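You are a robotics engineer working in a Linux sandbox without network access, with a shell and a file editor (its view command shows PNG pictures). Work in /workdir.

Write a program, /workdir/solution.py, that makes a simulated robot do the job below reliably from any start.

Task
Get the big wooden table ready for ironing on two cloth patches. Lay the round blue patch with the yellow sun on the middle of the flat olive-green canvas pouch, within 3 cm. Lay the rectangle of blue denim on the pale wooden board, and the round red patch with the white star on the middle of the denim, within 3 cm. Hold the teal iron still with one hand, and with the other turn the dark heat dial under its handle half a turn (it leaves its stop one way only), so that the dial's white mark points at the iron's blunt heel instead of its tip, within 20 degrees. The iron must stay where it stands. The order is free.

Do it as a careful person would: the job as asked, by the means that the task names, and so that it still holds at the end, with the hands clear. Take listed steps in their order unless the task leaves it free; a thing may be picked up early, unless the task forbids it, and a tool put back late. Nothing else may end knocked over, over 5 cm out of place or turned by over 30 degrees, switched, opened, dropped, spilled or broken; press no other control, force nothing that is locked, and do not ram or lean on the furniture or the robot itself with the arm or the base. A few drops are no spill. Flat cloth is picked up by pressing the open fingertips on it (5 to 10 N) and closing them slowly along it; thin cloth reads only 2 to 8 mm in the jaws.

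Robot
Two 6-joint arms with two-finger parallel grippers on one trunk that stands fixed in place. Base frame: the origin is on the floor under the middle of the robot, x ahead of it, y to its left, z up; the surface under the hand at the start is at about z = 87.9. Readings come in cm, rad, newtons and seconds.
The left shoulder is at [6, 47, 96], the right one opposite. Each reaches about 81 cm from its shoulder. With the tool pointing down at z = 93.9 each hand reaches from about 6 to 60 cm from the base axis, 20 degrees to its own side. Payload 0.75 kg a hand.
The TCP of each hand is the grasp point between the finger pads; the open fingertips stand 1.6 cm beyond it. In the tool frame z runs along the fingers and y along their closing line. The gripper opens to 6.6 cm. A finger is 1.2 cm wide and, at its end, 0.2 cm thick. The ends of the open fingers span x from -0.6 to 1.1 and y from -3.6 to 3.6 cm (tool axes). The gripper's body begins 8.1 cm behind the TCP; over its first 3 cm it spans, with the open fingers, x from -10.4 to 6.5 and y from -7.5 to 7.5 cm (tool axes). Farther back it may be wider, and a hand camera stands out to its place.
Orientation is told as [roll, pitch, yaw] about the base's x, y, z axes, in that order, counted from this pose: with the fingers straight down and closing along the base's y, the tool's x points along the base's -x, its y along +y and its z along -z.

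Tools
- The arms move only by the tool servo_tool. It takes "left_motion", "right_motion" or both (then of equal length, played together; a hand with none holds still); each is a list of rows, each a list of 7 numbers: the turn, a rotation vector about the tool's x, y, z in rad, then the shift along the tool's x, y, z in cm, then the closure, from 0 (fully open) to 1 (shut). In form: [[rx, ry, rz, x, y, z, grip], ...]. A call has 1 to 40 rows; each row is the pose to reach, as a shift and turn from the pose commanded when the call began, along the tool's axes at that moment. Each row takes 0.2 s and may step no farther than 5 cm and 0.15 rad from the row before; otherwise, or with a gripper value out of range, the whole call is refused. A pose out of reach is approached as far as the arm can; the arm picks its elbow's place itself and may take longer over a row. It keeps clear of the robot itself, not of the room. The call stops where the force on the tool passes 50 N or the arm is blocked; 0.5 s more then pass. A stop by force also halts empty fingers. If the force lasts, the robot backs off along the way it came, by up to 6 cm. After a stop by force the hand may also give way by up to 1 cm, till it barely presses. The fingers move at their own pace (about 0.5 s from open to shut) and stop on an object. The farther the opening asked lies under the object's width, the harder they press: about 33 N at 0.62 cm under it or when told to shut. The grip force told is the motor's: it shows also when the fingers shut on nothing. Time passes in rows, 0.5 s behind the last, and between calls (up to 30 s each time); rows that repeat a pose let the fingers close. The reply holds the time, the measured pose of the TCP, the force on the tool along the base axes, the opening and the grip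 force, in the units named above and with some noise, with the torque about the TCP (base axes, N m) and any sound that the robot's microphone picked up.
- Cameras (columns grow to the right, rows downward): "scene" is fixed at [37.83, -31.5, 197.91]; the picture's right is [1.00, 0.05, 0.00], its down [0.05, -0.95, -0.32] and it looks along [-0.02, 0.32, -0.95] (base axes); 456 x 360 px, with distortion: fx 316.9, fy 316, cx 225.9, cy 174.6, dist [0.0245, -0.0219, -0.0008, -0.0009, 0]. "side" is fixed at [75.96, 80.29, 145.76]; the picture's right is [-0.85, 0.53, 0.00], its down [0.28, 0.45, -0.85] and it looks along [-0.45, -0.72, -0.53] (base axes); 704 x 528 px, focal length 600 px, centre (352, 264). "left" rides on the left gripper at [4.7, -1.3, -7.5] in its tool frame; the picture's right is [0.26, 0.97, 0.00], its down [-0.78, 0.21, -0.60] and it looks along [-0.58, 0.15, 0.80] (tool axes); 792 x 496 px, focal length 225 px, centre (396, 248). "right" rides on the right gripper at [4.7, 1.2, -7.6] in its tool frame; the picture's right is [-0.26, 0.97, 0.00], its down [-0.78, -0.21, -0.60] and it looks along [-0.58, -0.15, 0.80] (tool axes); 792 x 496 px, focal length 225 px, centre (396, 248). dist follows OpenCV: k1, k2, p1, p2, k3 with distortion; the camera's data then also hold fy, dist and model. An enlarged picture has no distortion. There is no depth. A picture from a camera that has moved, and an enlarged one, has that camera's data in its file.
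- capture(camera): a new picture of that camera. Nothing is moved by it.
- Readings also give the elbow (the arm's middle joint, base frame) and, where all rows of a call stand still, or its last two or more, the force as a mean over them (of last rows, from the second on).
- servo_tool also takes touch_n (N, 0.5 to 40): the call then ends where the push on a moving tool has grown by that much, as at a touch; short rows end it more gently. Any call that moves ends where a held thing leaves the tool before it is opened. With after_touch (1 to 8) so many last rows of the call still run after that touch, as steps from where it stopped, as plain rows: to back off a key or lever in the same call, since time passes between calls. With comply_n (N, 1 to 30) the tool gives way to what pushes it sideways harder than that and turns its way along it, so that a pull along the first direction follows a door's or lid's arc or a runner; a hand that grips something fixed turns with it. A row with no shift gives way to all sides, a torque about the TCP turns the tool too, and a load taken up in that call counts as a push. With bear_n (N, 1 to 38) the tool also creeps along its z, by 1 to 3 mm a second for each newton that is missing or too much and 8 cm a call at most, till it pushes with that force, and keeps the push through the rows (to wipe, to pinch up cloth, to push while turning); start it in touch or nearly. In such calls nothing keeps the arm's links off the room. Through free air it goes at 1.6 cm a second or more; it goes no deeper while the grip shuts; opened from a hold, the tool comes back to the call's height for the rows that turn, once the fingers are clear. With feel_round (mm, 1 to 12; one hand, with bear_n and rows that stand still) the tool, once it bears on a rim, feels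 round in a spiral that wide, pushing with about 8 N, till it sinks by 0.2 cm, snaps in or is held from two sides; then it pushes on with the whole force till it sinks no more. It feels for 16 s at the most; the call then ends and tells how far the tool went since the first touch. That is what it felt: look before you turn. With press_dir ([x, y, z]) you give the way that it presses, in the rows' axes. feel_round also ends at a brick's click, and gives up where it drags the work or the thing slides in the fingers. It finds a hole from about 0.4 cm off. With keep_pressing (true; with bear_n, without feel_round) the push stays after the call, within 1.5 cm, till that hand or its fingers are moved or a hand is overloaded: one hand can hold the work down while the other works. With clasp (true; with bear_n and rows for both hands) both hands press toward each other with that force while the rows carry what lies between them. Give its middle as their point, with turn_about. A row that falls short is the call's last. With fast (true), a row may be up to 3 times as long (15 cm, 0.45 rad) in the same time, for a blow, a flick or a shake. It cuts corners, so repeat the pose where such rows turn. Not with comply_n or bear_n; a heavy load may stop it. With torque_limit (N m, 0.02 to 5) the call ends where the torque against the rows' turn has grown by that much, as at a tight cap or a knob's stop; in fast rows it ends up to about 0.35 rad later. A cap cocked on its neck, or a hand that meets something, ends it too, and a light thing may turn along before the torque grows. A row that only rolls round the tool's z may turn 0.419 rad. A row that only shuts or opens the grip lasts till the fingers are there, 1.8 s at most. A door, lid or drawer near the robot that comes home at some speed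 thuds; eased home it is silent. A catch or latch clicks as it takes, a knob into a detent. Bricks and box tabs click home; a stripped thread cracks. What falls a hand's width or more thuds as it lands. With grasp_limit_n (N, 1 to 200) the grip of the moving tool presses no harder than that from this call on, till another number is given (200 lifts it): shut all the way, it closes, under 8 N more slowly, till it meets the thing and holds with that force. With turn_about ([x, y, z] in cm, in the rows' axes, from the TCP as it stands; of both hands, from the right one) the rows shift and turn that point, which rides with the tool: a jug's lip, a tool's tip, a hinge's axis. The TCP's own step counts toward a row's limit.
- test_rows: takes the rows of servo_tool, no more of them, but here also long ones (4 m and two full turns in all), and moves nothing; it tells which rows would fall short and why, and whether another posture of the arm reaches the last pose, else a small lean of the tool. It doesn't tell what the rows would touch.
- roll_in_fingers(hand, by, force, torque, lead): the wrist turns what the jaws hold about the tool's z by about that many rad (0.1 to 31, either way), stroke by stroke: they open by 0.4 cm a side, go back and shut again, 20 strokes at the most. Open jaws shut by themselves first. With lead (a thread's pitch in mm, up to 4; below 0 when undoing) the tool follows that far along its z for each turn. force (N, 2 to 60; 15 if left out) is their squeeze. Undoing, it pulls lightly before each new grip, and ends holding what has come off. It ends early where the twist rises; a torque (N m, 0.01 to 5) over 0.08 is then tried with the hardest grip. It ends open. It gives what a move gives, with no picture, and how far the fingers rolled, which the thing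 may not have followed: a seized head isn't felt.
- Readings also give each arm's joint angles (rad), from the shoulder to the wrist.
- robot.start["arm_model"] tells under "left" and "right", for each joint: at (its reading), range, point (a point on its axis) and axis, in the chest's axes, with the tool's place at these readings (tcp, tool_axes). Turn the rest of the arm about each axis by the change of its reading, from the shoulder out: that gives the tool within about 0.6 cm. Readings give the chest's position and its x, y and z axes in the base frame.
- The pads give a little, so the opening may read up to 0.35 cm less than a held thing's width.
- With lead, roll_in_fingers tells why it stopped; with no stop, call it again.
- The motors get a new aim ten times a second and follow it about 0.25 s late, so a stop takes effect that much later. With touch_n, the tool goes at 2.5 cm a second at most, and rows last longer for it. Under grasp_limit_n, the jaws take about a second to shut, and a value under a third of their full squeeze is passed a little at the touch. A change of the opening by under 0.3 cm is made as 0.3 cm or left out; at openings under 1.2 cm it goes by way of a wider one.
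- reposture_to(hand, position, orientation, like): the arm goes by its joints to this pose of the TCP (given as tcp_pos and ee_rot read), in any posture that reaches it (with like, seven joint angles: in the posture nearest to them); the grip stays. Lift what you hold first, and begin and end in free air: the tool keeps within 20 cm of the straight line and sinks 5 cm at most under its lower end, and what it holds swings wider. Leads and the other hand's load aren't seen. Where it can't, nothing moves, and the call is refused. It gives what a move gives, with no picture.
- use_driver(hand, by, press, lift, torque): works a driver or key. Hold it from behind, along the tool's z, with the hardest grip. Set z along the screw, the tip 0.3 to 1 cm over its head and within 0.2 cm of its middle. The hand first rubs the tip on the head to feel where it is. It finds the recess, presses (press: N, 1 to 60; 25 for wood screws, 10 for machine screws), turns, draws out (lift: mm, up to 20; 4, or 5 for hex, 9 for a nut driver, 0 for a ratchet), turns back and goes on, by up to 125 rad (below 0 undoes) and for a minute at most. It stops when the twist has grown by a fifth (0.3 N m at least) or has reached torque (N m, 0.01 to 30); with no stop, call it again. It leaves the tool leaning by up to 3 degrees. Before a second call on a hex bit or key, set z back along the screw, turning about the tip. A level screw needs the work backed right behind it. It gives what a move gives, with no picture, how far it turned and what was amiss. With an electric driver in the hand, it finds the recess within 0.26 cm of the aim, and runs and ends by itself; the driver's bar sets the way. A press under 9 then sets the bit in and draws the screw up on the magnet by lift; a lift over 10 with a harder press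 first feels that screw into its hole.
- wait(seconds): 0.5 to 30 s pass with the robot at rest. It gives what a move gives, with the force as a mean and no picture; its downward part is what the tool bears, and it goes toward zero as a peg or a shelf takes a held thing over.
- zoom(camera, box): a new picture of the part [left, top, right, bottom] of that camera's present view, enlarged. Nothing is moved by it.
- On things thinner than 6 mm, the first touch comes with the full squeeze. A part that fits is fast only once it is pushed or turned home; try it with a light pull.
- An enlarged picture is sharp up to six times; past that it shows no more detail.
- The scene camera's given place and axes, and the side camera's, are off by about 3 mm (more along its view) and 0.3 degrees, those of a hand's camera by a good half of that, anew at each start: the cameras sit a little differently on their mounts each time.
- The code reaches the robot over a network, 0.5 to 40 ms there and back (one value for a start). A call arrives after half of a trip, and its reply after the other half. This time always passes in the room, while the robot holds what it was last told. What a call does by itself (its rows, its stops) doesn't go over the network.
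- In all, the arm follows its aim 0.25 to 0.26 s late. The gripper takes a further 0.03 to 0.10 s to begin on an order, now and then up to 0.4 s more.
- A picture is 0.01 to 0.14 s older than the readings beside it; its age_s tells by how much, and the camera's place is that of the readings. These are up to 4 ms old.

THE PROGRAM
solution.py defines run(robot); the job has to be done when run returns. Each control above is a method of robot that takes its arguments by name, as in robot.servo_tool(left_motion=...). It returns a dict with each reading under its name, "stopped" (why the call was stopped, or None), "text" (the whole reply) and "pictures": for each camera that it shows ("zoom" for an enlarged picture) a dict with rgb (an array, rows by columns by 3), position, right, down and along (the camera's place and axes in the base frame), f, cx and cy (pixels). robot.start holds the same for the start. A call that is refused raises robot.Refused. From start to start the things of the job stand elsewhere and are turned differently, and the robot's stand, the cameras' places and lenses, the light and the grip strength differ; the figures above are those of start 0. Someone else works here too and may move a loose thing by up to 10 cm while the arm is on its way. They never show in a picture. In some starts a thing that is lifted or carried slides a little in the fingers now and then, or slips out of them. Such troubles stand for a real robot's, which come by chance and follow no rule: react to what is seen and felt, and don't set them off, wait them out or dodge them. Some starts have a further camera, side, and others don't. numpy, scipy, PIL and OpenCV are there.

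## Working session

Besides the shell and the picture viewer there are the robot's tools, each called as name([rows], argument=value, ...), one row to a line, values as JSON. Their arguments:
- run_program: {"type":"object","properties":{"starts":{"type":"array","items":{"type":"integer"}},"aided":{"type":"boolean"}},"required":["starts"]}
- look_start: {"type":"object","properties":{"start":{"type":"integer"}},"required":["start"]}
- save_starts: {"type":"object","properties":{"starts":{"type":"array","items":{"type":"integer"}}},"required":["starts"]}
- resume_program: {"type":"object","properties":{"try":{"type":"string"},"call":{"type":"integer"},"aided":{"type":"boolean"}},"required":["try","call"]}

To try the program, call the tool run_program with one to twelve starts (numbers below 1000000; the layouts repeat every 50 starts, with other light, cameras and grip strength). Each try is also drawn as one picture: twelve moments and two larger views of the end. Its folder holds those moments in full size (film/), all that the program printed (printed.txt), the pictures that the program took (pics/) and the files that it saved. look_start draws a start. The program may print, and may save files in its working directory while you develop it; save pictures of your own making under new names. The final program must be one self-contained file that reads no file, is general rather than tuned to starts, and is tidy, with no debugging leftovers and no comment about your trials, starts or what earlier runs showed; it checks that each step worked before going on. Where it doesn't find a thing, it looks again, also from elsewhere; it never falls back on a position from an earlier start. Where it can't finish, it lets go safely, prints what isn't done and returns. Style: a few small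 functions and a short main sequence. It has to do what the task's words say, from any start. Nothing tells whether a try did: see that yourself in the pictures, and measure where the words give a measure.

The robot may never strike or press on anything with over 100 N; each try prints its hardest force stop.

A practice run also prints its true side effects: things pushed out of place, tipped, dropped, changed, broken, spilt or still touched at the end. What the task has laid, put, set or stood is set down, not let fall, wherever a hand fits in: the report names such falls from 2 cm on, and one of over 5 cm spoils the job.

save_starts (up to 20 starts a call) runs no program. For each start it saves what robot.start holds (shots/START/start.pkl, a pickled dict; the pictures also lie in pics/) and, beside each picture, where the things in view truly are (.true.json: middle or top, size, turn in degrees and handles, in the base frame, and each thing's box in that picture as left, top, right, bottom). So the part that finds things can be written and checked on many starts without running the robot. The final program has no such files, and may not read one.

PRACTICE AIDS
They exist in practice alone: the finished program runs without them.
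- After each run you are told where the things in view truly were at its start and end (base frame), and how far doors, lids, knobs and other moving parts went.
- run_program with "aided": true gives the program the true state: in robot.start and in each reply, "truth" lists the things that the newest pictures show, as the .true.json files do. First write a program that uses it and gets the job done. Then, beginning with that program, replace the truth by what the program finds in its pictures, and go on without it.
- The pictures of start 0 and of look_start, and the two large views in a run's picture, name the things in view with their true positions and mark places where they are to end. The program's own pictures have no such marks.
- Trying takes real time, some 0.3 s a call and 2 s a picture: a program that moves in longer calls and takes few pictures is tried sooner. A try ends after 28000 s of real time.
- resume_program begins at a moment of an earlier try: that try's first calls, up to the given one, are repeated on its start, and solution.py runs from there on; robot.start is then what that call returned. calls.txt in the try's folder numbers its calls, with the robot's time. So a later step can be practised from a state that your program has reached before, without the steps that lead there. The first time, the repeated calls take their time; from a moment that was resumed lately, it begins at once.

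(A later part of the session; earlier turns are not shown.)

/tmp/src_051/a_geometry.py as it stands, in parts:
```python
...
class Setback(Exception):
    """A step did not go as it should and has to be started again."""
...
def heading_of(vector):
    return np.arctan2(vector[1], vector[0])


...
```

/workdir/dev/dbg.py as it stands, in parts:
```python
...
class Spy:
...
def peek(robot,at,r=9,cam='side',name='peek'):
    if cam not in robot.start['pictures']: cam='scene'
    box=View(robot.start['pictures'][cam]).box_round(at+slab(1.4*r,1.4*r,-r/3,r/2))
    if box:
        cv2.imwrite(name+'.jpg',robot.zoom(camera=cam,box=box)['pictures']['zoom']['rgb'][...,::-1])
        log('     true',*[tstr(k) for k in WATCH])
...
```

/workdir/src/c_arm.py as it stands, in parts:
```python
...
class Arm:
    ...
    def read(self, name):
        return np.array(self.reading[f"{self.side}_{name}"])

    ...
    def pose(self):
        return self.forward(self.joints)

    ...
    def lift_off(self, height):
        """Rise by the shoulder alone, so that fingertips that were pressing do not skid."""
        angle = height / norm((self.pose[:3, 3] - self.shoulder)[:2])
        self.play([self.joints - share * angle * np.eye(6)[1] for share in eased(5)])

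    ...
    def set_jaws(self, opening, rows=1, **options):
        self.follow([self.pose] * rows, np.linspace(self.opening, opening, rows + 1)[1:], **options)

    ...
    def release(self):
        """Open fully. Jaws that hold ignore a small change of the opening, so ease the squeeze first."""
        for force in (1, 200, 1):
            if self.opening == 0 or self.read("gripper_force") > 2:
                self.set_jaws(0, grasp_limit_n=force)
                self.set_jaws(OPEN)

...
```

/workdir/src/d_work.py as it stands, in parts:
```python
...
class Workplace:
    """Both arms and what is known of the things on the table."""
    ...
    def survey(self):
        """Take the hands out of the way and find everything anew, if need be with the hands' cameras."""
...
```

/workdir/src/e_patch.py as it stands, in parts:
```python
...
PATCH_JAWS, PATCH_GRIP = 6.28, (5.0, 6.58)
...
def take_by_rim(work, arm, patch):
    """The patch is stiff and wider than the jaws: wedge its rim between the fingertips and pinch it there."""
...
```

```bash
cd /workdir && cat > dev/m14.py <<'E'
def run(robot):
    global LEANS, PATCH_JAWS
    w=Workplace(Spy(robot)); a=w.arms[0]; P={}
    def grip(what,force,least,most):
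        a.set_jaws(0,grasp_limit_n=P['f']); raise Setback('x')
    a.grip=grip; out=[]
    for rep in range(2):
      for lean in (0,.3,-.3):
        for f in (12,200):
            LEANS=(lean,); P['f']=f; PATCH_JAWS=6.28
            try:
                w.survey(); take_by_rim(w,a,w['blue patch'])
            except Setback as e:
                if 'room' in str(e): continue
            out.append(f"{lean}/{f}/h{np.degrees(heading_of(a.pose[:3,0])):.0f}/r{np.degrees(a.pose[2,1]):.1f}:{a.read('finger_gap')}")
            peek(w.robot,a.pose[:3,3],6,name=f'pk{len(out)}')
            a.release(); a.lift_off(6)
    print(*out)
E
dev/mk m14
```

```text
1380 solution.py
```

run_program(starts=[75,19,25], aided=true)

```text
start 75: the program ran to its end; ended at 487 s after 269 calls; force stops 0; side effects: none; picture: runs/054_start75/film.png
truly, at the start (base frame, cm): iron-on patch middle [36.1, 32.0, 88.8], turned 63.0 degrees; stiff canvas pouch middle [47.6, 39.0, 89.6], turned 87.0 degrees; stiffened denim cuff middle [38.4, -38.4, 88.8], turned -87.0 degrees; sanded sign board middle [53.4, -25.8, 89.6], turned 98.0 degrees; sew-on patch middle [33.3, -15.8, 88.8], turned 132.0 degrees; iron middle [44.4, 5.1, 96.2], turned 20.0 degrees; iron heat dial middle [45.8, 5.6, 96.5], turned to 0.0 degrees (shut 0.0, open 270.0)
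truly, at the end (base frame, cm): iron-on patch middle [36.9, 38.4, 88.8], turned 69.0 degrees; stiff canvas pouch middle [49.2, 38.4, 89.6], turned 84.0 degrees; stiffened denim cuff middle [38.4, -38.4, 88.8], turned -87.0 degrees; sanded sign board middle [53.4, -25.8, 89.6], turned 98.0 degrees; sew-on patch middle [33.3, -15.8, 88.8], turned 132.0 degrees; iron middle [44.4, 5.1, 96.2], turned 20.0 degrees; iron heat dial middle [45.8, 5.6, 96.5], turned to 0.0 degrees (shut 0.0, open 270.0); leather label middle [66.3, 36.3, 88.8], turned -89.0 degrees; leather label middle [66.4, 44.8, 88.8], turned -91.0 degrees; leather label middle [66.6, 53.3, 88.8], turned -91.0 degrees; leather label middle [72.8, 36.2, 88.8], turned -88.0 degrees; leather label middle [72.9, 44.7, 88.8], turned -91.0 degrees; steel bobbin middle [70.0, 22.8, 89.6], turned -91.0 degrees; leather label middle [73.1, 53.2, 88.8], turned -89.0 degrees; steel bobbin middle [69.9, 19.2, 89.6], turned -91.0 degrees; bobbin dish middle [69.9, 19.2, 89.2], turned -91.0 degrees
truly, parts that move: iron heat dial turns from 0 (shut) to 270 (open) degrees: 0 at the start, 0 to 0 on the way, 0 at the end
0/12/h90/r-0.4:6.3 0/200/h90/r-0.3:6.15 0.3/12/h-176/r0.1:6.19 0.3/200/h88/r-1.2:0.0 -0.3/12/h74/r-0.2:0.0 -0.3/200/h-89/r0.6:0.0 0/12/h75/r0.5:0.0 0/200/h161/r0.3:6.13 0.3/12/h147/r-0.6:5.07 0.3/200/h-92/r0.4:0.0 -0.3/12/h-92/r0.0:5.8 -0.3/200/h-90/r-0.3:0.0

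start 19: the program ran to its end; ended at 494 s after 277 calls; force stops 0; side effects: rise patch was dropped, not set down; picture: runs/054_start19/film.png
truly, at the start (base frame, cm): iron-on patch middle [38.9, 47.8, 87.7], turned -143.0 degrees; stiff canvas pouch middle [47.4, 35.2, 88.6], turned -174.0 degrees; stiffened denim cuff middle [36.7, -26.7, 87.7], turned -16.0 degrees; sanded sign board middle [51.1, -21.7, 88.6], turned -91.0 degrees; sew-on patch middle [34.1, -12.3, 87.7], turned 93.0 degrees; iron middle [43.8, 6.5, 95.1], turned -40.0 degrees; iron heat dial middle [44.9, 5.6, 95.5], turned to 0.0 degrees (shut 0.0, open 270.0); yarn core middle [64.9, -43.9, 90.1], turned -91.0 degrees; thread cone middle [66.8, -50.9, 93.3], turned -141.0 degrees; thread cone middle [66.4, 14.1, 93.3], turned 113.0 degrees; yarn core middle [65.0, -37.9, 90.1], turned -91.0 degrees
truly, at the end (base frame, cm): iron-on patch middle [34.3, 48.8, 87.7], turned 179.0 degrees; stiff canvas pouch middle [47.4, 35.2, 88.6], turned -174.0 degrees; stiffened denim cuff middle [36.7, -26.7, 87.7], turned -16.0 degrees; sanded sign board middle [51.1, -21.7, 88.6], turned -91.0 degrees; sew-on patch middle [34.1, -12.3, 87.7], turned 93.0 degrees; iron middle [43.8, 6.5, 95.1], turned -40.0 degrees; iron heat dial middle [44.9, 5.6, 95.5], turned to 0.0 degrees (shut 0.0, open 270.0); leather label middle [61.8, 52.7, 87.7], turned -90.0 degrees; leather label middle [61.7, 44.2, 87.7], turned -89.0 degrees; leather label middle [61.8, 61.2, 87.7], turned -91.0 degrees; leather label middle [68.3, 52.6, 87.7], turned -91.0 degrees; leather label middle [68.2, 44.1, 87.7], turned -87.0 degrees; leather label middle [68.3, 61.1, 87.7], turned -88.0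 degrees; steel bobbin middle [65.6, 30.7, 88.5], turned -91.0 degrees; steel bobbin middle [65.5, 27.1, 88.5], turned -91.0 degrees; bobbin dish middle [65.5, 27.1, 88.2], turned -91.0 degrees
truly, parts that move: iron heat dial turns from 0 (shut) to 270 (open) degrees: 0 at the start, 0 to 0 on the way, 0 at the end
0/12/h-178/r0.2:0.0 0/200/h-89/r-0.1:6.17 0.3/12/h-90/r0.2:6.17 0.3/200/h-92/r0.3:5.9 -0.3/12/h-89/r0.4:6.05 -0.3/200/h-91/r0.1:0.0 0/12/h89/r-0.1:6.23 0/200/h89/r-0.1:5.99 0.3/12/h-102/r0.1:6.19 0.3/200/h-105/r0.0:5.76 -0.3/12/h-92/r-0.5:4.16 -0.3/200/h-91/r-0.5:0.0

start 25: the program ran to its end; ended at 497 s after 272 calls; force stops 1, the hardest at 50 N; side effects: none; picture: runs/054_start25/film.png
truly, at the start (base frame, cm): iron-on patch middle [36.1, 32.0, 88.8], turned 63.0 degrees; stiff canvas pouch middle [47.6, 39.0, 89.6], turned 87.0 degrees; stiffened denim cuff middle [38.4, -38.4, 88.8], turned -87.0 degrees; sanded sign board middle [53.4, -25.8, 89.6], turned 98.0 degrees; sew-on patch middle [33.3, -15.8, 88.8], turned 132.0 degrees; iron middle [44.4, 5.1, 96.2], turned 20.0 degrees; iron heat dial middle [45.8, 5.6, 96.5], turned to 0.0 degrees (shut 0.0, open 270.0)
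truly, at the end (base frame, cm): iron-on patch middle [37.7, 39.9, 88.8], turned 49.0 degrees; stiff canvas pouch middle [52.0, 39.6, 89.6], turned 92.0 degrees; stiffened denim cuff middle [38.4, -38.4, 88.8], turned -87.0 degrees; sanded sign board middle [53.4, -25.8, 89.6], turned 98.0 degrees; sew-on patch middle [33.3, -15.8, 88.8], turned 132.0 degrees; iron middle [44.4, 5.1, 96.2], turned 20.0 degrees; iron heat dial middle [45.8, 5.6, 96.5], turned to 0.0 degrees (shut 0.0, open 270.0); leather label middle [66.3, 36.3, 88.8], turned -89.0 degrees; leather label middle [66.4, 44.8, 88.8], turned -91.0 degrees; leather label middle [66.6, 53.3, 88.8], turned -91.0 degrees; steel bobbin middle [70.0, 22.8, 89.6], turned -91.0 degrees; leather label middle [72.8, 36.2, 88.8], turned -88.0 degrees; leather label middle [72.9, 44.7, 88.8], turned -91.0 degrees; steel bobbin middle [69.9, 19.2, 89.6], turned -91.0 degrees; bobbin dish middle [69.9, 19.2, 89.2], turned -91.0 degrees; wound bobbin middle [69.9, 15.6, 89.6], turned -91.0 degrees
truly, parts that move: iron heat dial turns from 0 (shut) to 270 (open) degrees: 0 at the start, 0 to 0 on the way, 0 at the end
0/12/h90/r-0.5:6.21 0/200/h91/r0.0:6.29 0.3/12/h-88/r-0.1:4.73 0.3/200/h91/r-0.7:6.14 -0.3/12/h88/r-0.6:0.6 -0.3/200/h79/r-0.3:0.0 0/12/h179/r-0.4:6.29 0/200/h179/r-0.2:0.0 0.3/12/h161/r-0.7:3.56 0.3/200/h-86/r-0.1:0.0 -0.3/12/h85/r-0.4:2.03 -0.3/200/h119/r-0.2:0.0
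```

```bash
cd /workdir; wc -l src/*; cat src/c_arm.py src/d_work.py
```

```text
  220 src/a_geometry.py
  224 src/b_vision.py
  203 src/c_arm.py
  192 src/d_work.py
   65 src/e_patch.py
  195 src/f_denim.py
   25 src/f_nudge.py
  114 src/g_dial.py
   58 src/h_main.py
 1296 total
# ---------------------------------------------------------------- the arms

UPPER_ARM, UPPER_ARM_LEAN, FOREARM, HAND = 30.587, 0.196, 30.0, 19.97
# The joints' ranges, less the postures with a straight elbow or wrist.
LOWEST = np.array([-3.0, -1.8, 0.5, -3.0, 0.15, -3.0])
HIGHEST = np.array([3.0, 1.2, 2.95, 3.0, 2.15, 3.0])
# How far the six joints' readings and the shoulder's x, y and z in the survey are apt to be off.
DOUBTS = np.array([0.02, 0.02, 0.02, 0.04, 0.04, 0.04, 0.6, 0.6, 0.6])
OPEN, THINNEST = 6.6, 0.08  # what the jaws read when open, and at the least when they hold something
TIPS = np.array([0, 0, 1.6])
CAMERA = np.array([4.7, 0, -7.5])
# Balls (x, y, z, radius) that fill half a finger, counted from its pad, the rest of the hand and the shoulder.
FINGER_BALLS = np.array([(0.4, 0.1, 1.4, 0.2), (0.6, 0.5, 0, 0.5), (1.1, 1.3, -1.7, 0.55), (1.3, 0.9, -2.4, 0.55),
                         (1.6, 2.1, -3.3, 0.55), (2.1, 2.2, -4.8, 0.55), (1.2, 1.8, -6.3, 1.1)])
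HAND_BALLS = np.array([*((0, y, -8.7, 2.2) for y in (-6, -3, 0, 3, 6)), (5.3, -1, -8.3, 1.6), (5.3, 1, -8.3, 1.6),
                       (-9.2, -1.2, -12.3, 3.2), (-9.2, 1.2, -12.3, 3.2),
                       *((0, 0, z, 3.8) for z in (-12, -16, -20))])
SHOULDER_BALLS = np.array([(0, 0, 0, 7.5), (0, 0, -7, 7.5)])


def pointing(heading, dip=np.pi / 2, roll=0.0):
    """Tool axes with the fingers along `heading`, `dip` below level; unrolled, the camera is underneath."""
    return about_z(heading) @ about_y(np.pi / 2 + dip) @ about_z(roll)


def gaps(balls, others):
    """How far each ball is from the nearest of the others."""
    apart = norm(balls[..., :, None, :3] - others[..., None, :, :3], axis=-1)
    return (apart - others[..., None, :, 3]).min(-1) - balls[..., 3]


class Arm:
    """One arm. Its joint angles and poses are the readings, put right by what the hand's camera has seen."""

    def __init__(self, robot, side):
        self.robot, self.side, self.reading = robot, side, robot.start
        self.sign = 1 if side == "left" else -1
        self.shoulder = np.array([6.0, 47.0 * self.sign, 96.0])
        self.offsets, self.last_seen = np.zeros(6), np.eye(4)
        self.leads = np.zeros(6)  # from -1 to 1: where each joint's command stands within its slack
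        self.opening = OPEN
        self.carries = False  # whether what it has last gripped is to be lifted
        self.loads = ()  # the room which that takes, as corners in the tool's axes

    def read(self, name):
        return np.array(self.reading[f"{self.side}_{name}"])

    @property
    def joints(self):
        signs = (-self.sign, 1, 1, -self.sign, 1, -self.sign)
        return self.read("joint angles")[[0, 1, 3, 4, 5, 6]] * signs + self.offsets

    @property
    def read_pose(self):
        return frame(Rotation.from_euler("xyz", self.read("ee_rot")).as_matrix() @ pointing(0), self.read("tcp_pos"))

    @property
    def pose(self):
        return self.forward(self.joints)

    @property
    def holds(self):
        return self.opening == 0 and self.read("finger_gap") > THINNEST and self.read("gripper_force") > 2

    def calibrate(self, seen):
        """Change the joints' offsets and the shoulder's place as little as explains where the hand is seen."""
        def change(pose):
            return np.r_[(pose - self.pose)[:3, 3], turn_of(pose @ inv(self.pose))]

        for _ in range(2):
            gains = np.array([change(self.forward(self.joints + step)) / 1e-4 for step in 1e-4 * np.eye(6)])
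            gains = np.c_[gains.T, np.eye(6, 3)] * DOUBTS
            update = DOUBTS * (gains.T @ np.linalg.solve(gains @ gains.T + 1e-6 * np.eye(6), change(seen)))
            self.offsets, self.shoulder = self.offsets + update[:6], self.shoulder + update[6:]
        self.last_seen = seen

    def elbow(self, joints):
        return self.shoulder + UPPER_ARM * about_z(joints[0]) @ about_y(joints[1] + UPPER_ARM_LEAN) @ UP

    def forward(self, joints):
        waist, lift, bend, roll, pitch, spin = joints
        forearm = about_z(waist) @ about_y(lift + bend)
        hand = forearm @ about_z(roll) @ about_y(pitch) @ about_z(spin)
        return frame(hand, self.elbow(joints) + (FOREARM * forearm + HAND * hand) @ UP)

    def inverse(self, pose):
        """The joint angles for a pose; beyond the arm's reach they have a straight elbow."""
        wrist = placed(pose, -HAND * UP) - self.shoulder
        fold = np.arccos(min((wrist @ wrist - UPPER_ARM ** 2 - FOREARM ** 2) / (2 * UPPER_ARM * FOREARM), 1))
        lift = np.arccos(wrist[2] / norm(wrist)) - np.arctan2(np.sin(fold), UPPER_ARM / FOREARM + np.cos(fold))
        rest = (about_z(heading_of(wrist)) @ about_y(lift + fold)).T @ pose[:3, :3]
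        return np.array([heading_of(wrist), lift - UPPER_ARM_LEAN, fold + UPPER_ARM_LEAN, heading_of(rest[:, 2]),
                         np.arccos(np.clip(rest[2, 2], -1, 1)), np.arctan2(rest[2, 1], -rest[2, 0])])

    def balls(self, joints, opening=OPEN):
        """Balls that fill the hand and the forearm; the first eight are the fingers' ends."""
        pose = self.forward(joints)
        fingers = (FINGER_BALLS[:, None] + (0, opening / 2, 0, 0)) * [(x, y, 1, 1) for x in (1, -1) for y in (1, -1)]
        hand = np.r_[fingers.reshape(-1, 4), HAND_BALLS]
        forearm = np.linspace(placed(pose, -HAND * UP), self.elbow(joints), 7)
        return np.r_[np.c_[placed(pose, hand[:, :3]), hand[:, 3]], np.c_[forearm, np.full(7, 3.3)]]

    def blinkers(self):
        """What stands before the hand's camera, as corners of convex bodies: the fingers and what they hold."""
        balls = self.balls(self.joints, self.read("finger_gap"))[:20, None]
        corners = balls[..., :3] + balls[..., 3:] * np.r_[np.eye(3), -np.eye(3)]
        held = [placed(self.pose, load) for load in self.loads if self.holds]
        return [np.vstack(corners[::2]), np.vstack(corners[1::2]), *held]

    def take_up_slack(self, path, pressing):
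        """A joint that turns back stands still till its command has crossed the slack: add that to the path."""
        reach = norm((placed(self.pose, -HAND * UP) - self.shoulder)[:2])
        slack = np.array([2, 2 + 0.36 * reach, 8, 4, 4, 2]) / 1000
        first = self.leads
        for last, joints in zip([self.joints, *path], path):
            self.leads = np.clip(self.leads + (joints - last) / 0.002, -1, 1)
            if pressing:
                self.leads[1] = 1
            yield joints + slack * (self.leads - first)

    def play(self, path, openings=None, **options):
        """Go through a list of joint angles; a call that ends early or elsewhere is a setback."""
        openings = np.broadcast_to(self.opening if openings is None else openings, len(path))
        marks = [(self.forward(self.joints - self.offsets), self.opening)]
        for joints, opening in zip(self.take_up_slack(path, "bear_n" in options), openings):
            last, pose = marks[-1][0], self.forward(joints - self.offsets)
            count = int(way(last, pose) / 2.6) + 1
            marks += [(between(last, pose, (k + 1) / count), opening) for k in range(count)]
        for first in range(0, len(marks) - 1, 40):
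            (start, _), *part = marks[first:first + 41]
            steps = [(inv(start) @ pose, opening) for pose, opening in part]
            rows = np.array([[*turn_of(step), *step[:3, 3], 1 - opening / OPEN] for step, opening in steps])
            self.reading = self.robot.servo_tool(**{f"{self.side}_motion": rows.tolist()}, **options)
            end, self.opening = part[-1]
            if self.reading["stopped"] or way(self.forward(self.joints - self.offsets), end) > 5.5:
                raise Setback(f"the {self.side} arm was stopped: {self.reading['stopped'] or 'it fell short'}")

    def follow(self, poses, openings=None, **options):
        self.play([self.inverse(pose) for pose in poses], openings, **options)

    def glide(self, pose, stride=1.5, point=(0, 0, 0), **options):
        """Take a point of the hand straight to where it is at a pose, by about `stride` a row."""
        shares = eased(int(way(self.pose, pose) / stride) + 2)
        self.follow([between(self.pose, pose, share, point) for share in shares], **options)

    def settle(self, pose):
        """Glide to a pose, and again while the soft joints rest a little off it."""
        for _ in range(3):
            self.glide(pose, stride=1.0)
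            if not 0.2 < norm((pose - self.pose)[:3, 3]) < 2:
                break
        if way(self.pose, pose) > 1.3:
            raise Setback(f"the {self.side} hand did not get where it was sent")

    def lift_off(self, height):
        """Rise by the shoulder alone, so that fingertips that were pressing do not skid."""
        angle = height / norm((self.pose[:3, 3] - self.shoulder)[:2])
        self.play([self.joints - share * angle * np.eye(6)[1] for share in eased(5)])

    def sink_to(self, height):
        """Go down to a height by small steps. At a touch, take back the last one, which eases it without a rise."""
        friction = 9.0
        for _ in range(12):
            before = self.pose[2, 3]
            if before < height + 0.05:
                break
            self.follow([shifted(self.pose, max(height - before, -0.2) * UP)] * 8)
            push = self.read("contact_force")[2]
            if push > friction + 3:
                self.leads = -self.leads
                self.follow([shifted(self.pose, 0.3 * UP)] * 3)
                break
            if self.pose[2, 3] < before - 0.1:
                friction = push

    def bearing(self, force):
        """The options with which a call presses down."""
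        return {"bear_n": force, "press_dir": (-self.pose[2, :3]).tolist()}

    def touch_down(self, force):
        self.follow([self.pose] * 10, **self.bearing(force))

    def set_jaws(self, opening, rows=1, **options):
        self.follow([self.pose] * rows, np.linspace(self.opening, opening, rows + 1)[1:], **options)

    def grip(self, what, force, least, most, *loads):
        """Shut the jaws and check that they have met something of the right width."""
        self.carries, self.loads = what in BASES, loads
        self.set_jaws(0, grasp_limit_n=force)
        self.check_grip(what, least, most)

    def release(self):
        """Open fully. Jaws that hold ignore a small change of the opening, so ease the squeeze first."""
        for force in (1, 200, 1):
            if self.opening == 0 or self.read("gripper_force") > 2:
                self.set_jaws(0, grasp_limit_n=force)
                self.set_jaws(OPEN)

    def check_grip(self, what, least, most):
        if not least <= self.read("finger_gap") <= most:
            raise Setback(f"the {what} is not in the jaws, which read {self.read('finger_gap'):.1f} cm")


# ---------------------------------------------------------------- the workplace

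NOMINAL_HEIGHT = 88.0  # the table's height in the survey; each hand's camera finds its own height above it


class Workplace:
    """Both arms and what is known of the things on the table."""

    def __init__(self, robot):
        self.robot = robot
        self.arms = [Arm(robot, "left"), Arm(robot, "right")]
        self.things = {"table": find_table(self.capture("scene"), NOMINAL_HEIGHT)}
        self.missing = list(SHAPES)
        self.dial_turn, self.mark_seen = 0.0, False

    def __getitem__(self, name):
        if name in self.missing:
            raise Setback(f"the {name} is nowhere to be seen")
        return self.things[name]

    def __delitem__(self, name):
        del self.things[name]
        self.missing.append(name)

    def capture(self, camera):
        return View(self.robot.capture(camera=camera)["pictures"][camera])

    def zoom(self, camera, box):
        return View(self.robot.zoom(camera=camera, box=box)["pictures"]["zoom"])

    def survey(self):
        """Take the hands out of the way and find everything anew, if need be with the hands' cameras."""
        for arm in self.arms:
            self.park(arm)
        self.search_scene()
        for arm in self.arms:
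            if self.missing:
                self.travel(arm, frame(pointing(0, 1.7), arm.shoulder + (25, -24 * arm.sign, 16)))
                self.search(self.look(arm), lambda box: self.hand_view(arm, box))
                self.park(arm)

    def search_scene(self):
        view = self.capture("scene")
        self.things["table"], self.missing = find_table(view, NOMINAL_HEIGHT), list(SHAPES)
        self.search(view, lambda box: self.zoom("scene", box))

    def search(self, view, enlarge):
        """Look for the missing things, twice over, since one may only show when it is known what lies on it."""
        for _ in range(2):
            self.missing = [name for name in self.missing if not self.find(name, view, enlarge)]

    def find(self, name, view, enlarge):
        """Note the likeliest place in a view at which an enlarged picture shows the thing, if any."""
        covers = [thing.corners for thing in self.things.values() if name in BASES.get(thing.name, ())]
        for guess in filter(None, (self.things.get(name), *candidates(view.without(covers), name, NOMINAL_HEIGHT))):
            box = view.box_round(placed(guess.pose, slab(*np.ptp(SHAPES[name][0][1], axis=0)[:2] + 8, 0, 8)))
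            close_up = box and enlarge(box).without(covers)
            if close_up and is_plain_to_see(close_up, thing := self.fit_at_rest(close_up, guess)):
                self.things[name] = thing
                return True
        return False

    def fit_at_rest(self, view, guess):
        """Fit a thing as it would lie there. At the very rim of another one it may lean on that or not."""
        def fitted(margin):
            thing = fit_close_up(view, self.rested(guess, view, margin))
            return fit_close_up(view, self.rested(thing, view, margin))

        if guess.name not in BASES:
            return fit_close_up(view, guess)
        return max(map(fitted, (-0.7, 0.3)), key=lambda thing: thing.match + thing.tilt[2, 2])

    def rested(self, thing, view, margin):
        """A copy of a flat thing, tilted and moved along the line of sight to lie as low as it can."""
        at, sight = thing.at, view.pose[:3, 3] - thing.at
        spots = np.vstack(np.linspace(0, Thing(thing.name, (0, 0, 0), thing.yaw).rim, 15))
        bases = [self.things[name] for name in ("pouch", "board", *BASES[thing.name]) if name in self.things]
        for _ in range(4):
            ground = np.full(len(spots), NOMINAL_HEIGHT)
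            for base in bases:
                ground = np.maximum(ground, base.top[2] * (base.beyond_rim(at + spots) < margin))
            rise_x, rise_y, height = linprog(UP, -spots - UP, -ground, bounds=(None, None)).x
            at = at + sight * (height - at[2]) / sight[2]
        return Thing(thing.name, at, thing.yaw, Rotation.from_rotvec((rise_y, -rise_x, 0)).as_matrix())

    def hand_view(self, arm, box=None):
        view = self.capture(arm.side) if box is None else self.zoom(arm.side, box)
        view.pose = arm.pose @ inv(arm.read_pose) @ view.pose
        return view.without(arm.blinkers())

    def look(self, arm, *targets, at_edge=False):
        """Put the hand's pose and the targets' places right by the hand's camera; other things are landmarks.

        For work at the table's edge, that is put right as well.
        """
        view = self.hand_view(arm)
        mount = inv(view.pose) @ arm.pose
        things = [*targets, *(thing for thing in self.things.values() if thing not in targets)]
        plays = [1 if thing in targets else 0.3 for thing in things]
        for pose, doubt in ((arm.pose, min(0.3 + way(arm.last_seen, arm.pose) / 50, 1)), (arm.read_pose, 1)):
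            view.pose = pose @ inv(mount)
            view.pose, found = fit_hand_view(view, things, plays, (0.8 * doubt, 0.035 * doubt))
            if all(thing.match > (0.52 if thing.name == "iron" else 0.4) and thing.seen > 0.08
                   for thing in found[:len(targets)]):
                break
        else:
            raise Moved(f"the {things[0].name} is not where it was")
        for thing, fitted in zip(things, found):
            if thing in targets or (at_edge and thing.name == "table" and fitted.match > 0.4):
                thing.at, thing.yaw = fitted.at, fitted.yaw
        arm.calibrate(view.pose @ mount)
        return view

    def clearance(self, balls):
        """How far each ball is from the table and the things on it."""
        return np.min([thing.distance(balls[..., :3]) for thing in self.things.values()], axis=0) - balls[..., 3]

    def ease(self, arm, *poses, opening=OPEN):
        """A score for how freely an arm can go through these poses; below 0 it cannot."""
        path = np.array([arm.inverse(pose) for pose in poses])
        leeway = np.minimum(path - LOWEST, HIGHEST - path).min()
        if leeway < 0 or abs(np.diff(path, axis=0)).max() > 2.5:
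            return -np.inf
        balls = np.array([arm.balls(joints, opening)[8:] for joints in path])
        room = min(self.clearance(balls).min(), gaps(balls, SHOULDER_BALLS + np.r_[arm.shoulder, 0]).min())
        return min(room, 3) + 10 * min(leeway, 0.3) if room > 0.3 else -np.inf

    def travel(self, arm, pose, room=3.0):
        """Go to a pose by the joints, with the shoulder raised just enough to keep clear of everything."""
        start, end = arm.joints, arm.inverse(pose)
        other = next(other.balls(other.joints) for other in self.arms if other is not arm)

        def route(lift):
            shares = eased(int(max(abs(end - start).sum() / 0.09, 45 * lift)) + 3)[:, None]
            across = np.clip((shares - lift / 3) / (1 - 2 * lift / 3), 0, 1)
            raised = np.minimum(3 * np.minimum(shares, 1 - shares), lift)
            return start + across * (end - start) - raised * np.eye(6)[1]

        def freedom(path):
            balls = np.array([arm.balls(joints) for joints in path])
            free = np.minimum(self.clearance(balls), gaps(balls, other)).min(1)
            return min(free.min(), room, 0.9 * free[0], 0.9 * free[-1])

        lift = max(np.arange(0, 0.8, 0.06), key=lambda lift: freedom(route(lift)) - lift)
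        arm.play(route(lift))

    def approach(self, arm, thing, pose, offsets):
        """Come up to a pose that goes with a thing, by way of offsets from it, and look at each but the last."""
        relative = inv(thing.pose) @ pose
        self.travel(arm, shifted(pose, offsets[0]))
        for offset in offsets[1:]:
            self.look(arm, thing)
            arm.settle(shifted(thing.pose @ relative, offset))

    def deliver(self, arm, put):
        """Put down what a hand has just lifted. Where its place has been moved, come back and find that again."""
        start = arm.pose
        for _ in range(3):
            try:
                return put()
            except Moved:
                arm.glide(shifted(arm.pose, UP))
                arm.glide(start)
                self.search_scene()
        raise Setback("the place for what the hand holds is not to be found")

    def withdraw(self, arm):
        """Set down and let go what a hand holds, draw it back along its fingers and open it."""
        if arm.holds:
            if arm.carries:
                arm.touch_down(2)
            arm.release()
        if self.clearance(arm.balls(arm.joints)).min() < 4:
            arm.glide(shifted(arm.pose, -7 * arm.pose[:3, 2]), stride=0.8)
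        arm.release()

    def park(self, arm):
        pose = frame(pointing(0.8 * arm.sign, 1.47), arm.shoulder + (16, 17 * arm.sign, 20))
        if norm((pose - arm.pose)[:3, 3]) > 4:
            self.travel(arm, pose)

    def arm_for(self, *things):
        return min(self.arms, key=lambda arm: max(norm(thing.at - arm.shoulder) for thing in things))


def best(options, score, what):
    scores = [score(option) for option in options]
    if max(scores, default=-np.inf) == -np.inf:
        raise Setback(f"there is no room or reach to {what}")
    return options[np.argmax(scores)]
```

```bash
cd /workdir; cat src/e_patch.py src/f_denim.py
```

```text
# ---------------------------------------------------------------- taking the blue patch by its rim

HEADINGS = np.radians(np.arange(-180, 180, 15))
LEANS = (0, 0.15, -0.15, 0.3, -0.3, -0.45)
PATCH_JAWS, PATCH_GRIP = 6.28, (5.0, 6.58)


def from_the_top(spot, aside=0.0, headings=HEADINGS):
    """Upright and leaning poses with the fingertips `aside` of a spot, which lies on the camera's side."""
    return [frame(pointing(heading, np.pi / 2 - lean), spot + aside * toward(heading), TIPS)
            for heading in headings for lean in LEANS]


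def upright_ease(work, arm, pose, *shifts):
    """A score for how freely and how upright a hand comes down to a pose, and to these shifts from it."""
    poses = [shifted(pose, by + height * UP) for by in (0, *shifts) for height in (0, 7)]
    return work.ease(arm, *poses) - 12 * abs(pose[2, 0]) - 0.3 * abs(arm.inverse(pose)[5])


def take_by_rim(work, arm, patch):
    """The patch is stiff and wider than the jaws: wedge its rim between the fingertips and pinch it there."""
    def score(pose):
        tracks = placed(pose, [(x, y, TIPS[2]) for x in (-0.6, 1.2, 3) for y in (-3.5, 3.5)])
        tracks = np.r_[tracks, patch.rim + 2.5 * toward(heading_of(pose[:3, 0]))]
        room = min((thing.beyond_rim(tracks) * np.sign(thing.beyond_rim(patch.at))).min()
                   for thing in work.things.values() if thing is not patch)
        pushed_off = max(work["table"].beyond_rim(patch.at + 8 * pose[:3, 0]), 0)
        return upright_ease(work, arm, pose) + 3 * min(room, 2) - pushed_off

    pose = best(from_the_top(patch.at, 3), score, f"take the {patch.name}")
    arm.set_jaws(PATCH_JAWS)
    work.approach(arm, patch, pose, (7 * UP, 1.8 * UP, 0.5 * UP))
    arm.touch_down(2)
    inward = np.cross(arm.pose[:3, 1], -UP)
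    arm.glide(shifted(arm.pose, 2.7 * inward), stride=0.4, **arm.bearing(2))
    arm.grip(patch.name, 12, *PATCH_GRIP)
    del work[patch.name]
    arm.glide(shifted(arm.pose, 3.5 * UP))
    arm.check_grip(patch.name, *PATCH_GRIP)


def put_by_rim(work, arm, name):
    """Set the held patch down on the middle of its base and draw the fingers off its rim."""
    def score(pose):
        ease = work.ease(arm, pose, shifted(pose, 6 * UP - 2 * pose[:3, 0]))
        return ease - 10 * abs(pose[2, 0]) + 4 * pose[2, 0] - 0.3 * abs(arm.inverse(pose) - arm.joints)[5]

    arm.check_grip(name, *PATCH_GRIP)
    base = work[BASES[name][-1]]
    aside = 0.6 + np.sqrt(PATCH_RADIUS ** 2 - (arm.read("finger_gap") / 2) ** 2)
    work.approach(arm, base, best(from_the_top(base.top, aside), score, f"lay the {name}"), (2.3 * UP, 0.5 * UP))
    arm.check_grip(name, *PATCH_GRIP)
    arm.touch_down(2)
    arm.release()
    outward = np.cross(arm.pose[:3, 1], UP)
    arm.glide(shifted(arm.pose, 1.5 * outward + 2 * UP), stride=0.6)
    arm.glide(shifted(arm.pose, 3 * UP))


def lay_by_rim(work, name):
    arm = work.arm_for(work[name], work[BASES[name][-1]])
    take_by_rim(work, arm, work[name])
    work.deliver(arm, lambda: put_by_rim(work, arm, name))


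# ---------------------------------------------------------------- taking a flat thing over the table's edge

INSET = 1.5  # how far inside the table's edge a thing's middle stays while its end overhangs
EDGE_SPAN = 44  # how far to either side the edge is used; beyond that the table may end
FACE_GRIP = (THINNEST, 0.8)
SCOOP_DIP = 0.6
LOWER_TIP = np.array([0, OPEN / 2, TIPS[2]])


def scoop(heading, tip, dip=SCOOP_DIP, twist=0.0):
    """The pose with one open finger above the other and the lower one's tip at `tip`."""
    return frame(pointing(heading, dip, twist - np.pi / 2), tip, LOWER_TIP)


def bite(thing, pose):
    """How far the lower finger reaches under a thing."""
    heading = heading_of(pose[:3, 2])
    return thing.extents(heading)[0] - (thing.at - placed(pose, LOWER_TIP)) @ toward(heading)


def scoop_way(thing, table, heading):
    """The poses that lead the lower finger down beside the table's edge and in under a thing's overhang."""
    rim, _ = thing.extents(heading)
    back = max(rim - 2.1, (0.7 - table.beyond_rim(thing.at)) / np.cos(heading - table.yaw))
    stations = ((rim + 5, 3.5), (rim + 3, -3.2), (back, -3.2))
    return [scoop(heading, thing.at - off * toward(heading) + height * UP) for off, height in stations]


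def best_scoop(work, arm, thing):
    """The score and the heading of the best way to get under a thing at the table's edge."""
    def score(heading):
        *way_in, under = scoop_way(thing, work["table"], heading)
        if bite(thing, under) < 0.7:
            return -np.inf
        rim, corner = thing.extents(heading)
        return work.ease(arm, *way_in, under, shifted(under, 10 * UP)) + 3 * bite(thing, under) + rim - corner

    return max((score(heading), heading) for heading in work["table"].yaw + np.linspace(-0.8, 0.8, 17))


def behind_rim(thing, goal):
    """Two places for the fingertips from which they push a flat thing straight toward a goal."""
    back = heading_of(thing.at - goal)
    rim = [thing.extents(heading)[0] * toward(heading) for heading in (back - 0.5, back + 0.5)]
    return thing.at + 1.5 * toward(back) + rim


def set_fingertips(work, arm, thing, goal, by_rim):
    """Bring the fingertips down behind a flat thing's rim, or else on its middle."""
    def score(pose):
        camera_beyond_edge = max(work["table"].beyond_rim(placed(pose, CAMERA) + goal - thing.at), -2.5)
        finger_room = min(work.clearance(arm.balls(arm.inverse(shifted(pose, UP)), opening)[:12]).min(), 0.6)
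        return upright_ease(work, arm, pose, goal - thing.at) - camera_beyond_edge + 8 * finger_room

    if by_rim:
        left, right = behind_rim(thing, goal)
        headings = heading_of(left - right) + np.radians([-90, 90])
        opening, poses = min(norm(left - right), OPEN), from_the_top((left + right) / 2, headings=headings)
    else:
        opening, poses = 1.5, from_the_top(thing.top + 0.5 * toward(work["table"].yaw))
    arm.set_jaws(opening)
    work.approach(arm, thing, best(poses, score, f"slide the {thing.name}"), (7 * UP, 2.5 * UP, 0.5 * UP))


def slide(work, arm, thing, goal, by_rim):
    """Draw a flat thing toward a goal, bit by bit, for as long as it follows the fingertips; tell whether it has."""
    force = 1 if thing.at[2] > NOMINAL_HEIGHT + 1 else 2 if by_rim else 4  # more would drag along what it lies on
    forward, goal_on_table = toward(heading_of(goal - thing.at)), placed(inv(work["table"].pose), goal)
    set_fingertips(work, arm, thing, goal, by_rim)
    arm.touch_down(force)
    work.look(arm, thing, at_edge=True)
    first_place, first_pose, follows = thing.at, arm.pose, True
    for longest in (2.5, 2.5, *[6] * 10):
        before, rest = arm.pose, placed(work["table"].pose, goal_on_table) - thing.at
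        if rest @ forward < 0.3 or not follows:
            break
        arm.glide(shifted(before, rest * min(0.9, longest / norm(rest))), stride=0.8, **arm.bearing(force))
        thing.at = thing.at + (arm.pose - before)[:3, 3] * (1, 1, 0)
        work.look(arm, thing, at_edge=True)
        follows = norm((thing.at - first_place)[:2] - (arm.pose - first_pose)[:2, 3]) < (3 if by_rim else 1.1)
    if by_rim or not follows:
        arm.glide(shifted(arm.pose, -forward), stride=0.8, **arm.bearing(force))
    arm.lift_off(6)
    work.look(arm, thing, at_edge=True)
    return follows


def next_stop(work, arm, thing, by_rim):
    """Where a thing goes first on its way, round the others, to a place on the table's edge where it can be taken."""
    def room(points, enough):
        return min(enough, *(other.beyond_rim(points).min() for other in others))

    def score(option):
        ease, *stops = option
        track = np.vstack([np.linspace(start, end, 9)[1:] for start, end in zip((thing.at, *stops), stops)])
        length = norm(np.diff((thing.at, *stops), axis=0), axis=1).sum()
        free, behind = room(track[:, None] + rim, 0.5), room(behind_rim(thing, stops[0]), 1.6)
        return ease + 5 * free + 5 * by_rim * behind - 0.15 * length - len(stops) if free > least_room else -np.inf

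    table = work["table"]
    others = [other for other in work.things.values() if other not in (thing, table)]
    rim, least_room = thing.rim - thing.at, room(thing.rim, 0) - 0.5
    nearest, side = thing.at + (INSET + table.beyond_rim(thing.at)) * toward(table.yaw), toward(table.yaw + np.pi / 2)
    goals, options = nearest + np.outer(range(-30, 32, 2), side), []
    for goal in goals[abs(goals[:, 1]) < EDGE_SPAN]:
        ease, _ = best_scoop(work, arm, Thing(thing.name, goal, thing.yaw))
        options += [(ease, goal)] + [(ease, thing.at + aside * side, goal) for aside in range(-22, 24, 4)]
    return best(options, score, f"slide the {thing.name} to the edge")[1]


def slide_over_edge(work, arm, thing):
    """Slide a thing by its top, or by its rim where the fingers slip on that; tell the heading that gets under it."""
    by_rim = False
    for _ in range(6):
        ease, heading = best_scoop(work, arm, thing)
        if ease > -np.inf and work["table"].beyond_rim(thing.at) > -INSET - 0.45:
            return heading
        place = thing.at
        if not slide(work, arm, thing, next_stop(work, arm, thing, by_rim), by_rim) and norm(thing.at - place) < 2:
            by_rim = not by_rim
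    raise Setback(f"the {thing.name} does not slide to the table's edge")


def hanging_height(length):
    """How high the open jaws' lower tip is when, shut, they hold so long a flat thing with its far end down."""
    return length * np.sin(SCOOP_DIP) - OPEN / 2 * np.cos(SCOOP_DIP) + 0.3


def settle_at_edge(arm, pose):
    """Go to a pose beside the table, or a little short of it if the finger meets the table; tell which."""
    arm.glide(pose, stride=1.0)
    if norm(arm.read("contact_force")) > 21:
        back = -0.6 * toward(heading_of(pose[:3, 2]))
        arm.glide(shifted(arm.pose, back))
        pose = shifted(pose, back)
    if way(arm.pose, pose) > 0.2:
        arm.settle(pose)
    return pose


def take_by_faces(work, arm, thing, heading):
    """Raise the overhanging end on the lower finger and shut the jaws on its faces; tell how the thing is held."""
    place = thing.at
    arm.set_jaws(OPEN)
    work.travel(arm, scoop_way(thing, work["table"], heading)[0])
    for station in (1, 2):
        work.look(arm, thing, at_edge=True)
        if norm(thing.at - place) > 1.5:
            raise Moved(f"the {thing.name} has been moved at the table's edge")
        under = settle_at_edge(arm, scoop_way(thing, work["table"], heading)[station])
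    rim, corner = thing.extents(heading)
    ahead = rim - bite(thing, under) / np.cos(SCOOP_DIP)
    settle_at_edge(arm, shifted(under, (3.2 + hanging_height(ahead + corner)) * UP))
    arm.set_jaws(1.3, rows=8)
    face = ring(corner + 0.4, 0, y=TIPS[2] + ahead)[:, [0, 2, 1]]
    arm.grip(thing.name, 200, *FACE_GRIP, np.r_[face, face + face[:, 2:] * (0, 0.2, 0)])
    del work[thing.name]
    arm.glide(shifted(arm.pose, 5 * UP))
    return ahead, rim, hanging_height(ahead + corner)


def put_by_faces(work, arm, name, ahead, rim, height):
    """Rest the far end on the base, let the near end down on the lower finger, and twist that out from under it."""
    def stations(heading, dip):
        tips = ((ahead + 0.6, height + 3), (ahead + 0.6, max(height, 1)), (rim - 1.1, 1), (rim, 1.1, dip, 1.35))
        return [scoop(heading, base.top - back * toward(heading) + up * UP, *steep) for back, up, *steep in tips]

    def score(poses):
        carry = [between(arm.pose, poses[0], share) for share in eased(8)]
        twist = [between(*poses[-2:], share, LOWER_TIP) for share in eased(3)]
        ease = work.ease(arm, *carry, *poses[1:-1], *twist, shifted(poses[-1], 5 * UP))
        return ease - 0.03 * way(arm.pose, poses[0]) - 20 * poses[-1][2, 2]

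    base = work[BASES[name][-1]]
    options = [stations(heading, dip) for heading in HEADINGS for dip in (0.9, 1.05, 1.2)]
    above, resting, low, steep = (inv(base.pose) @ pose for pose in best(options, score, f"lay the {name}"))
    arm.glide(base.pose @ above)
    work.look(arm, base)
    arm.settle(base.pose @ resting)
    arm.check_grip(name, *FACE_GRIP)
    arm.set_jaws(OPEN, rows=12)
    arm.settle(base.pose @ low)
    arm.glide(base.pose @ steep, stride=0.6, point=LOWER_TIP)
    arm.glide(shifted(arm.pose, -5 * arm.pose[:3, 2]), stride=0.6)


def lay_by_faces(work, name):
    """Slide a thing part way over the table's edge, take it there and lay it on its base."""
    thing = work[name]
    arm = work.arm_for(thing, work[BASES[name][-1]])
    heading = slide_over_edge(work, arm, thing)
    hold = take_by_faces(work, arm, thing, heading)
    work.deliver(arm, lambda: put_by_faces(work, arm, name, *hold))
```

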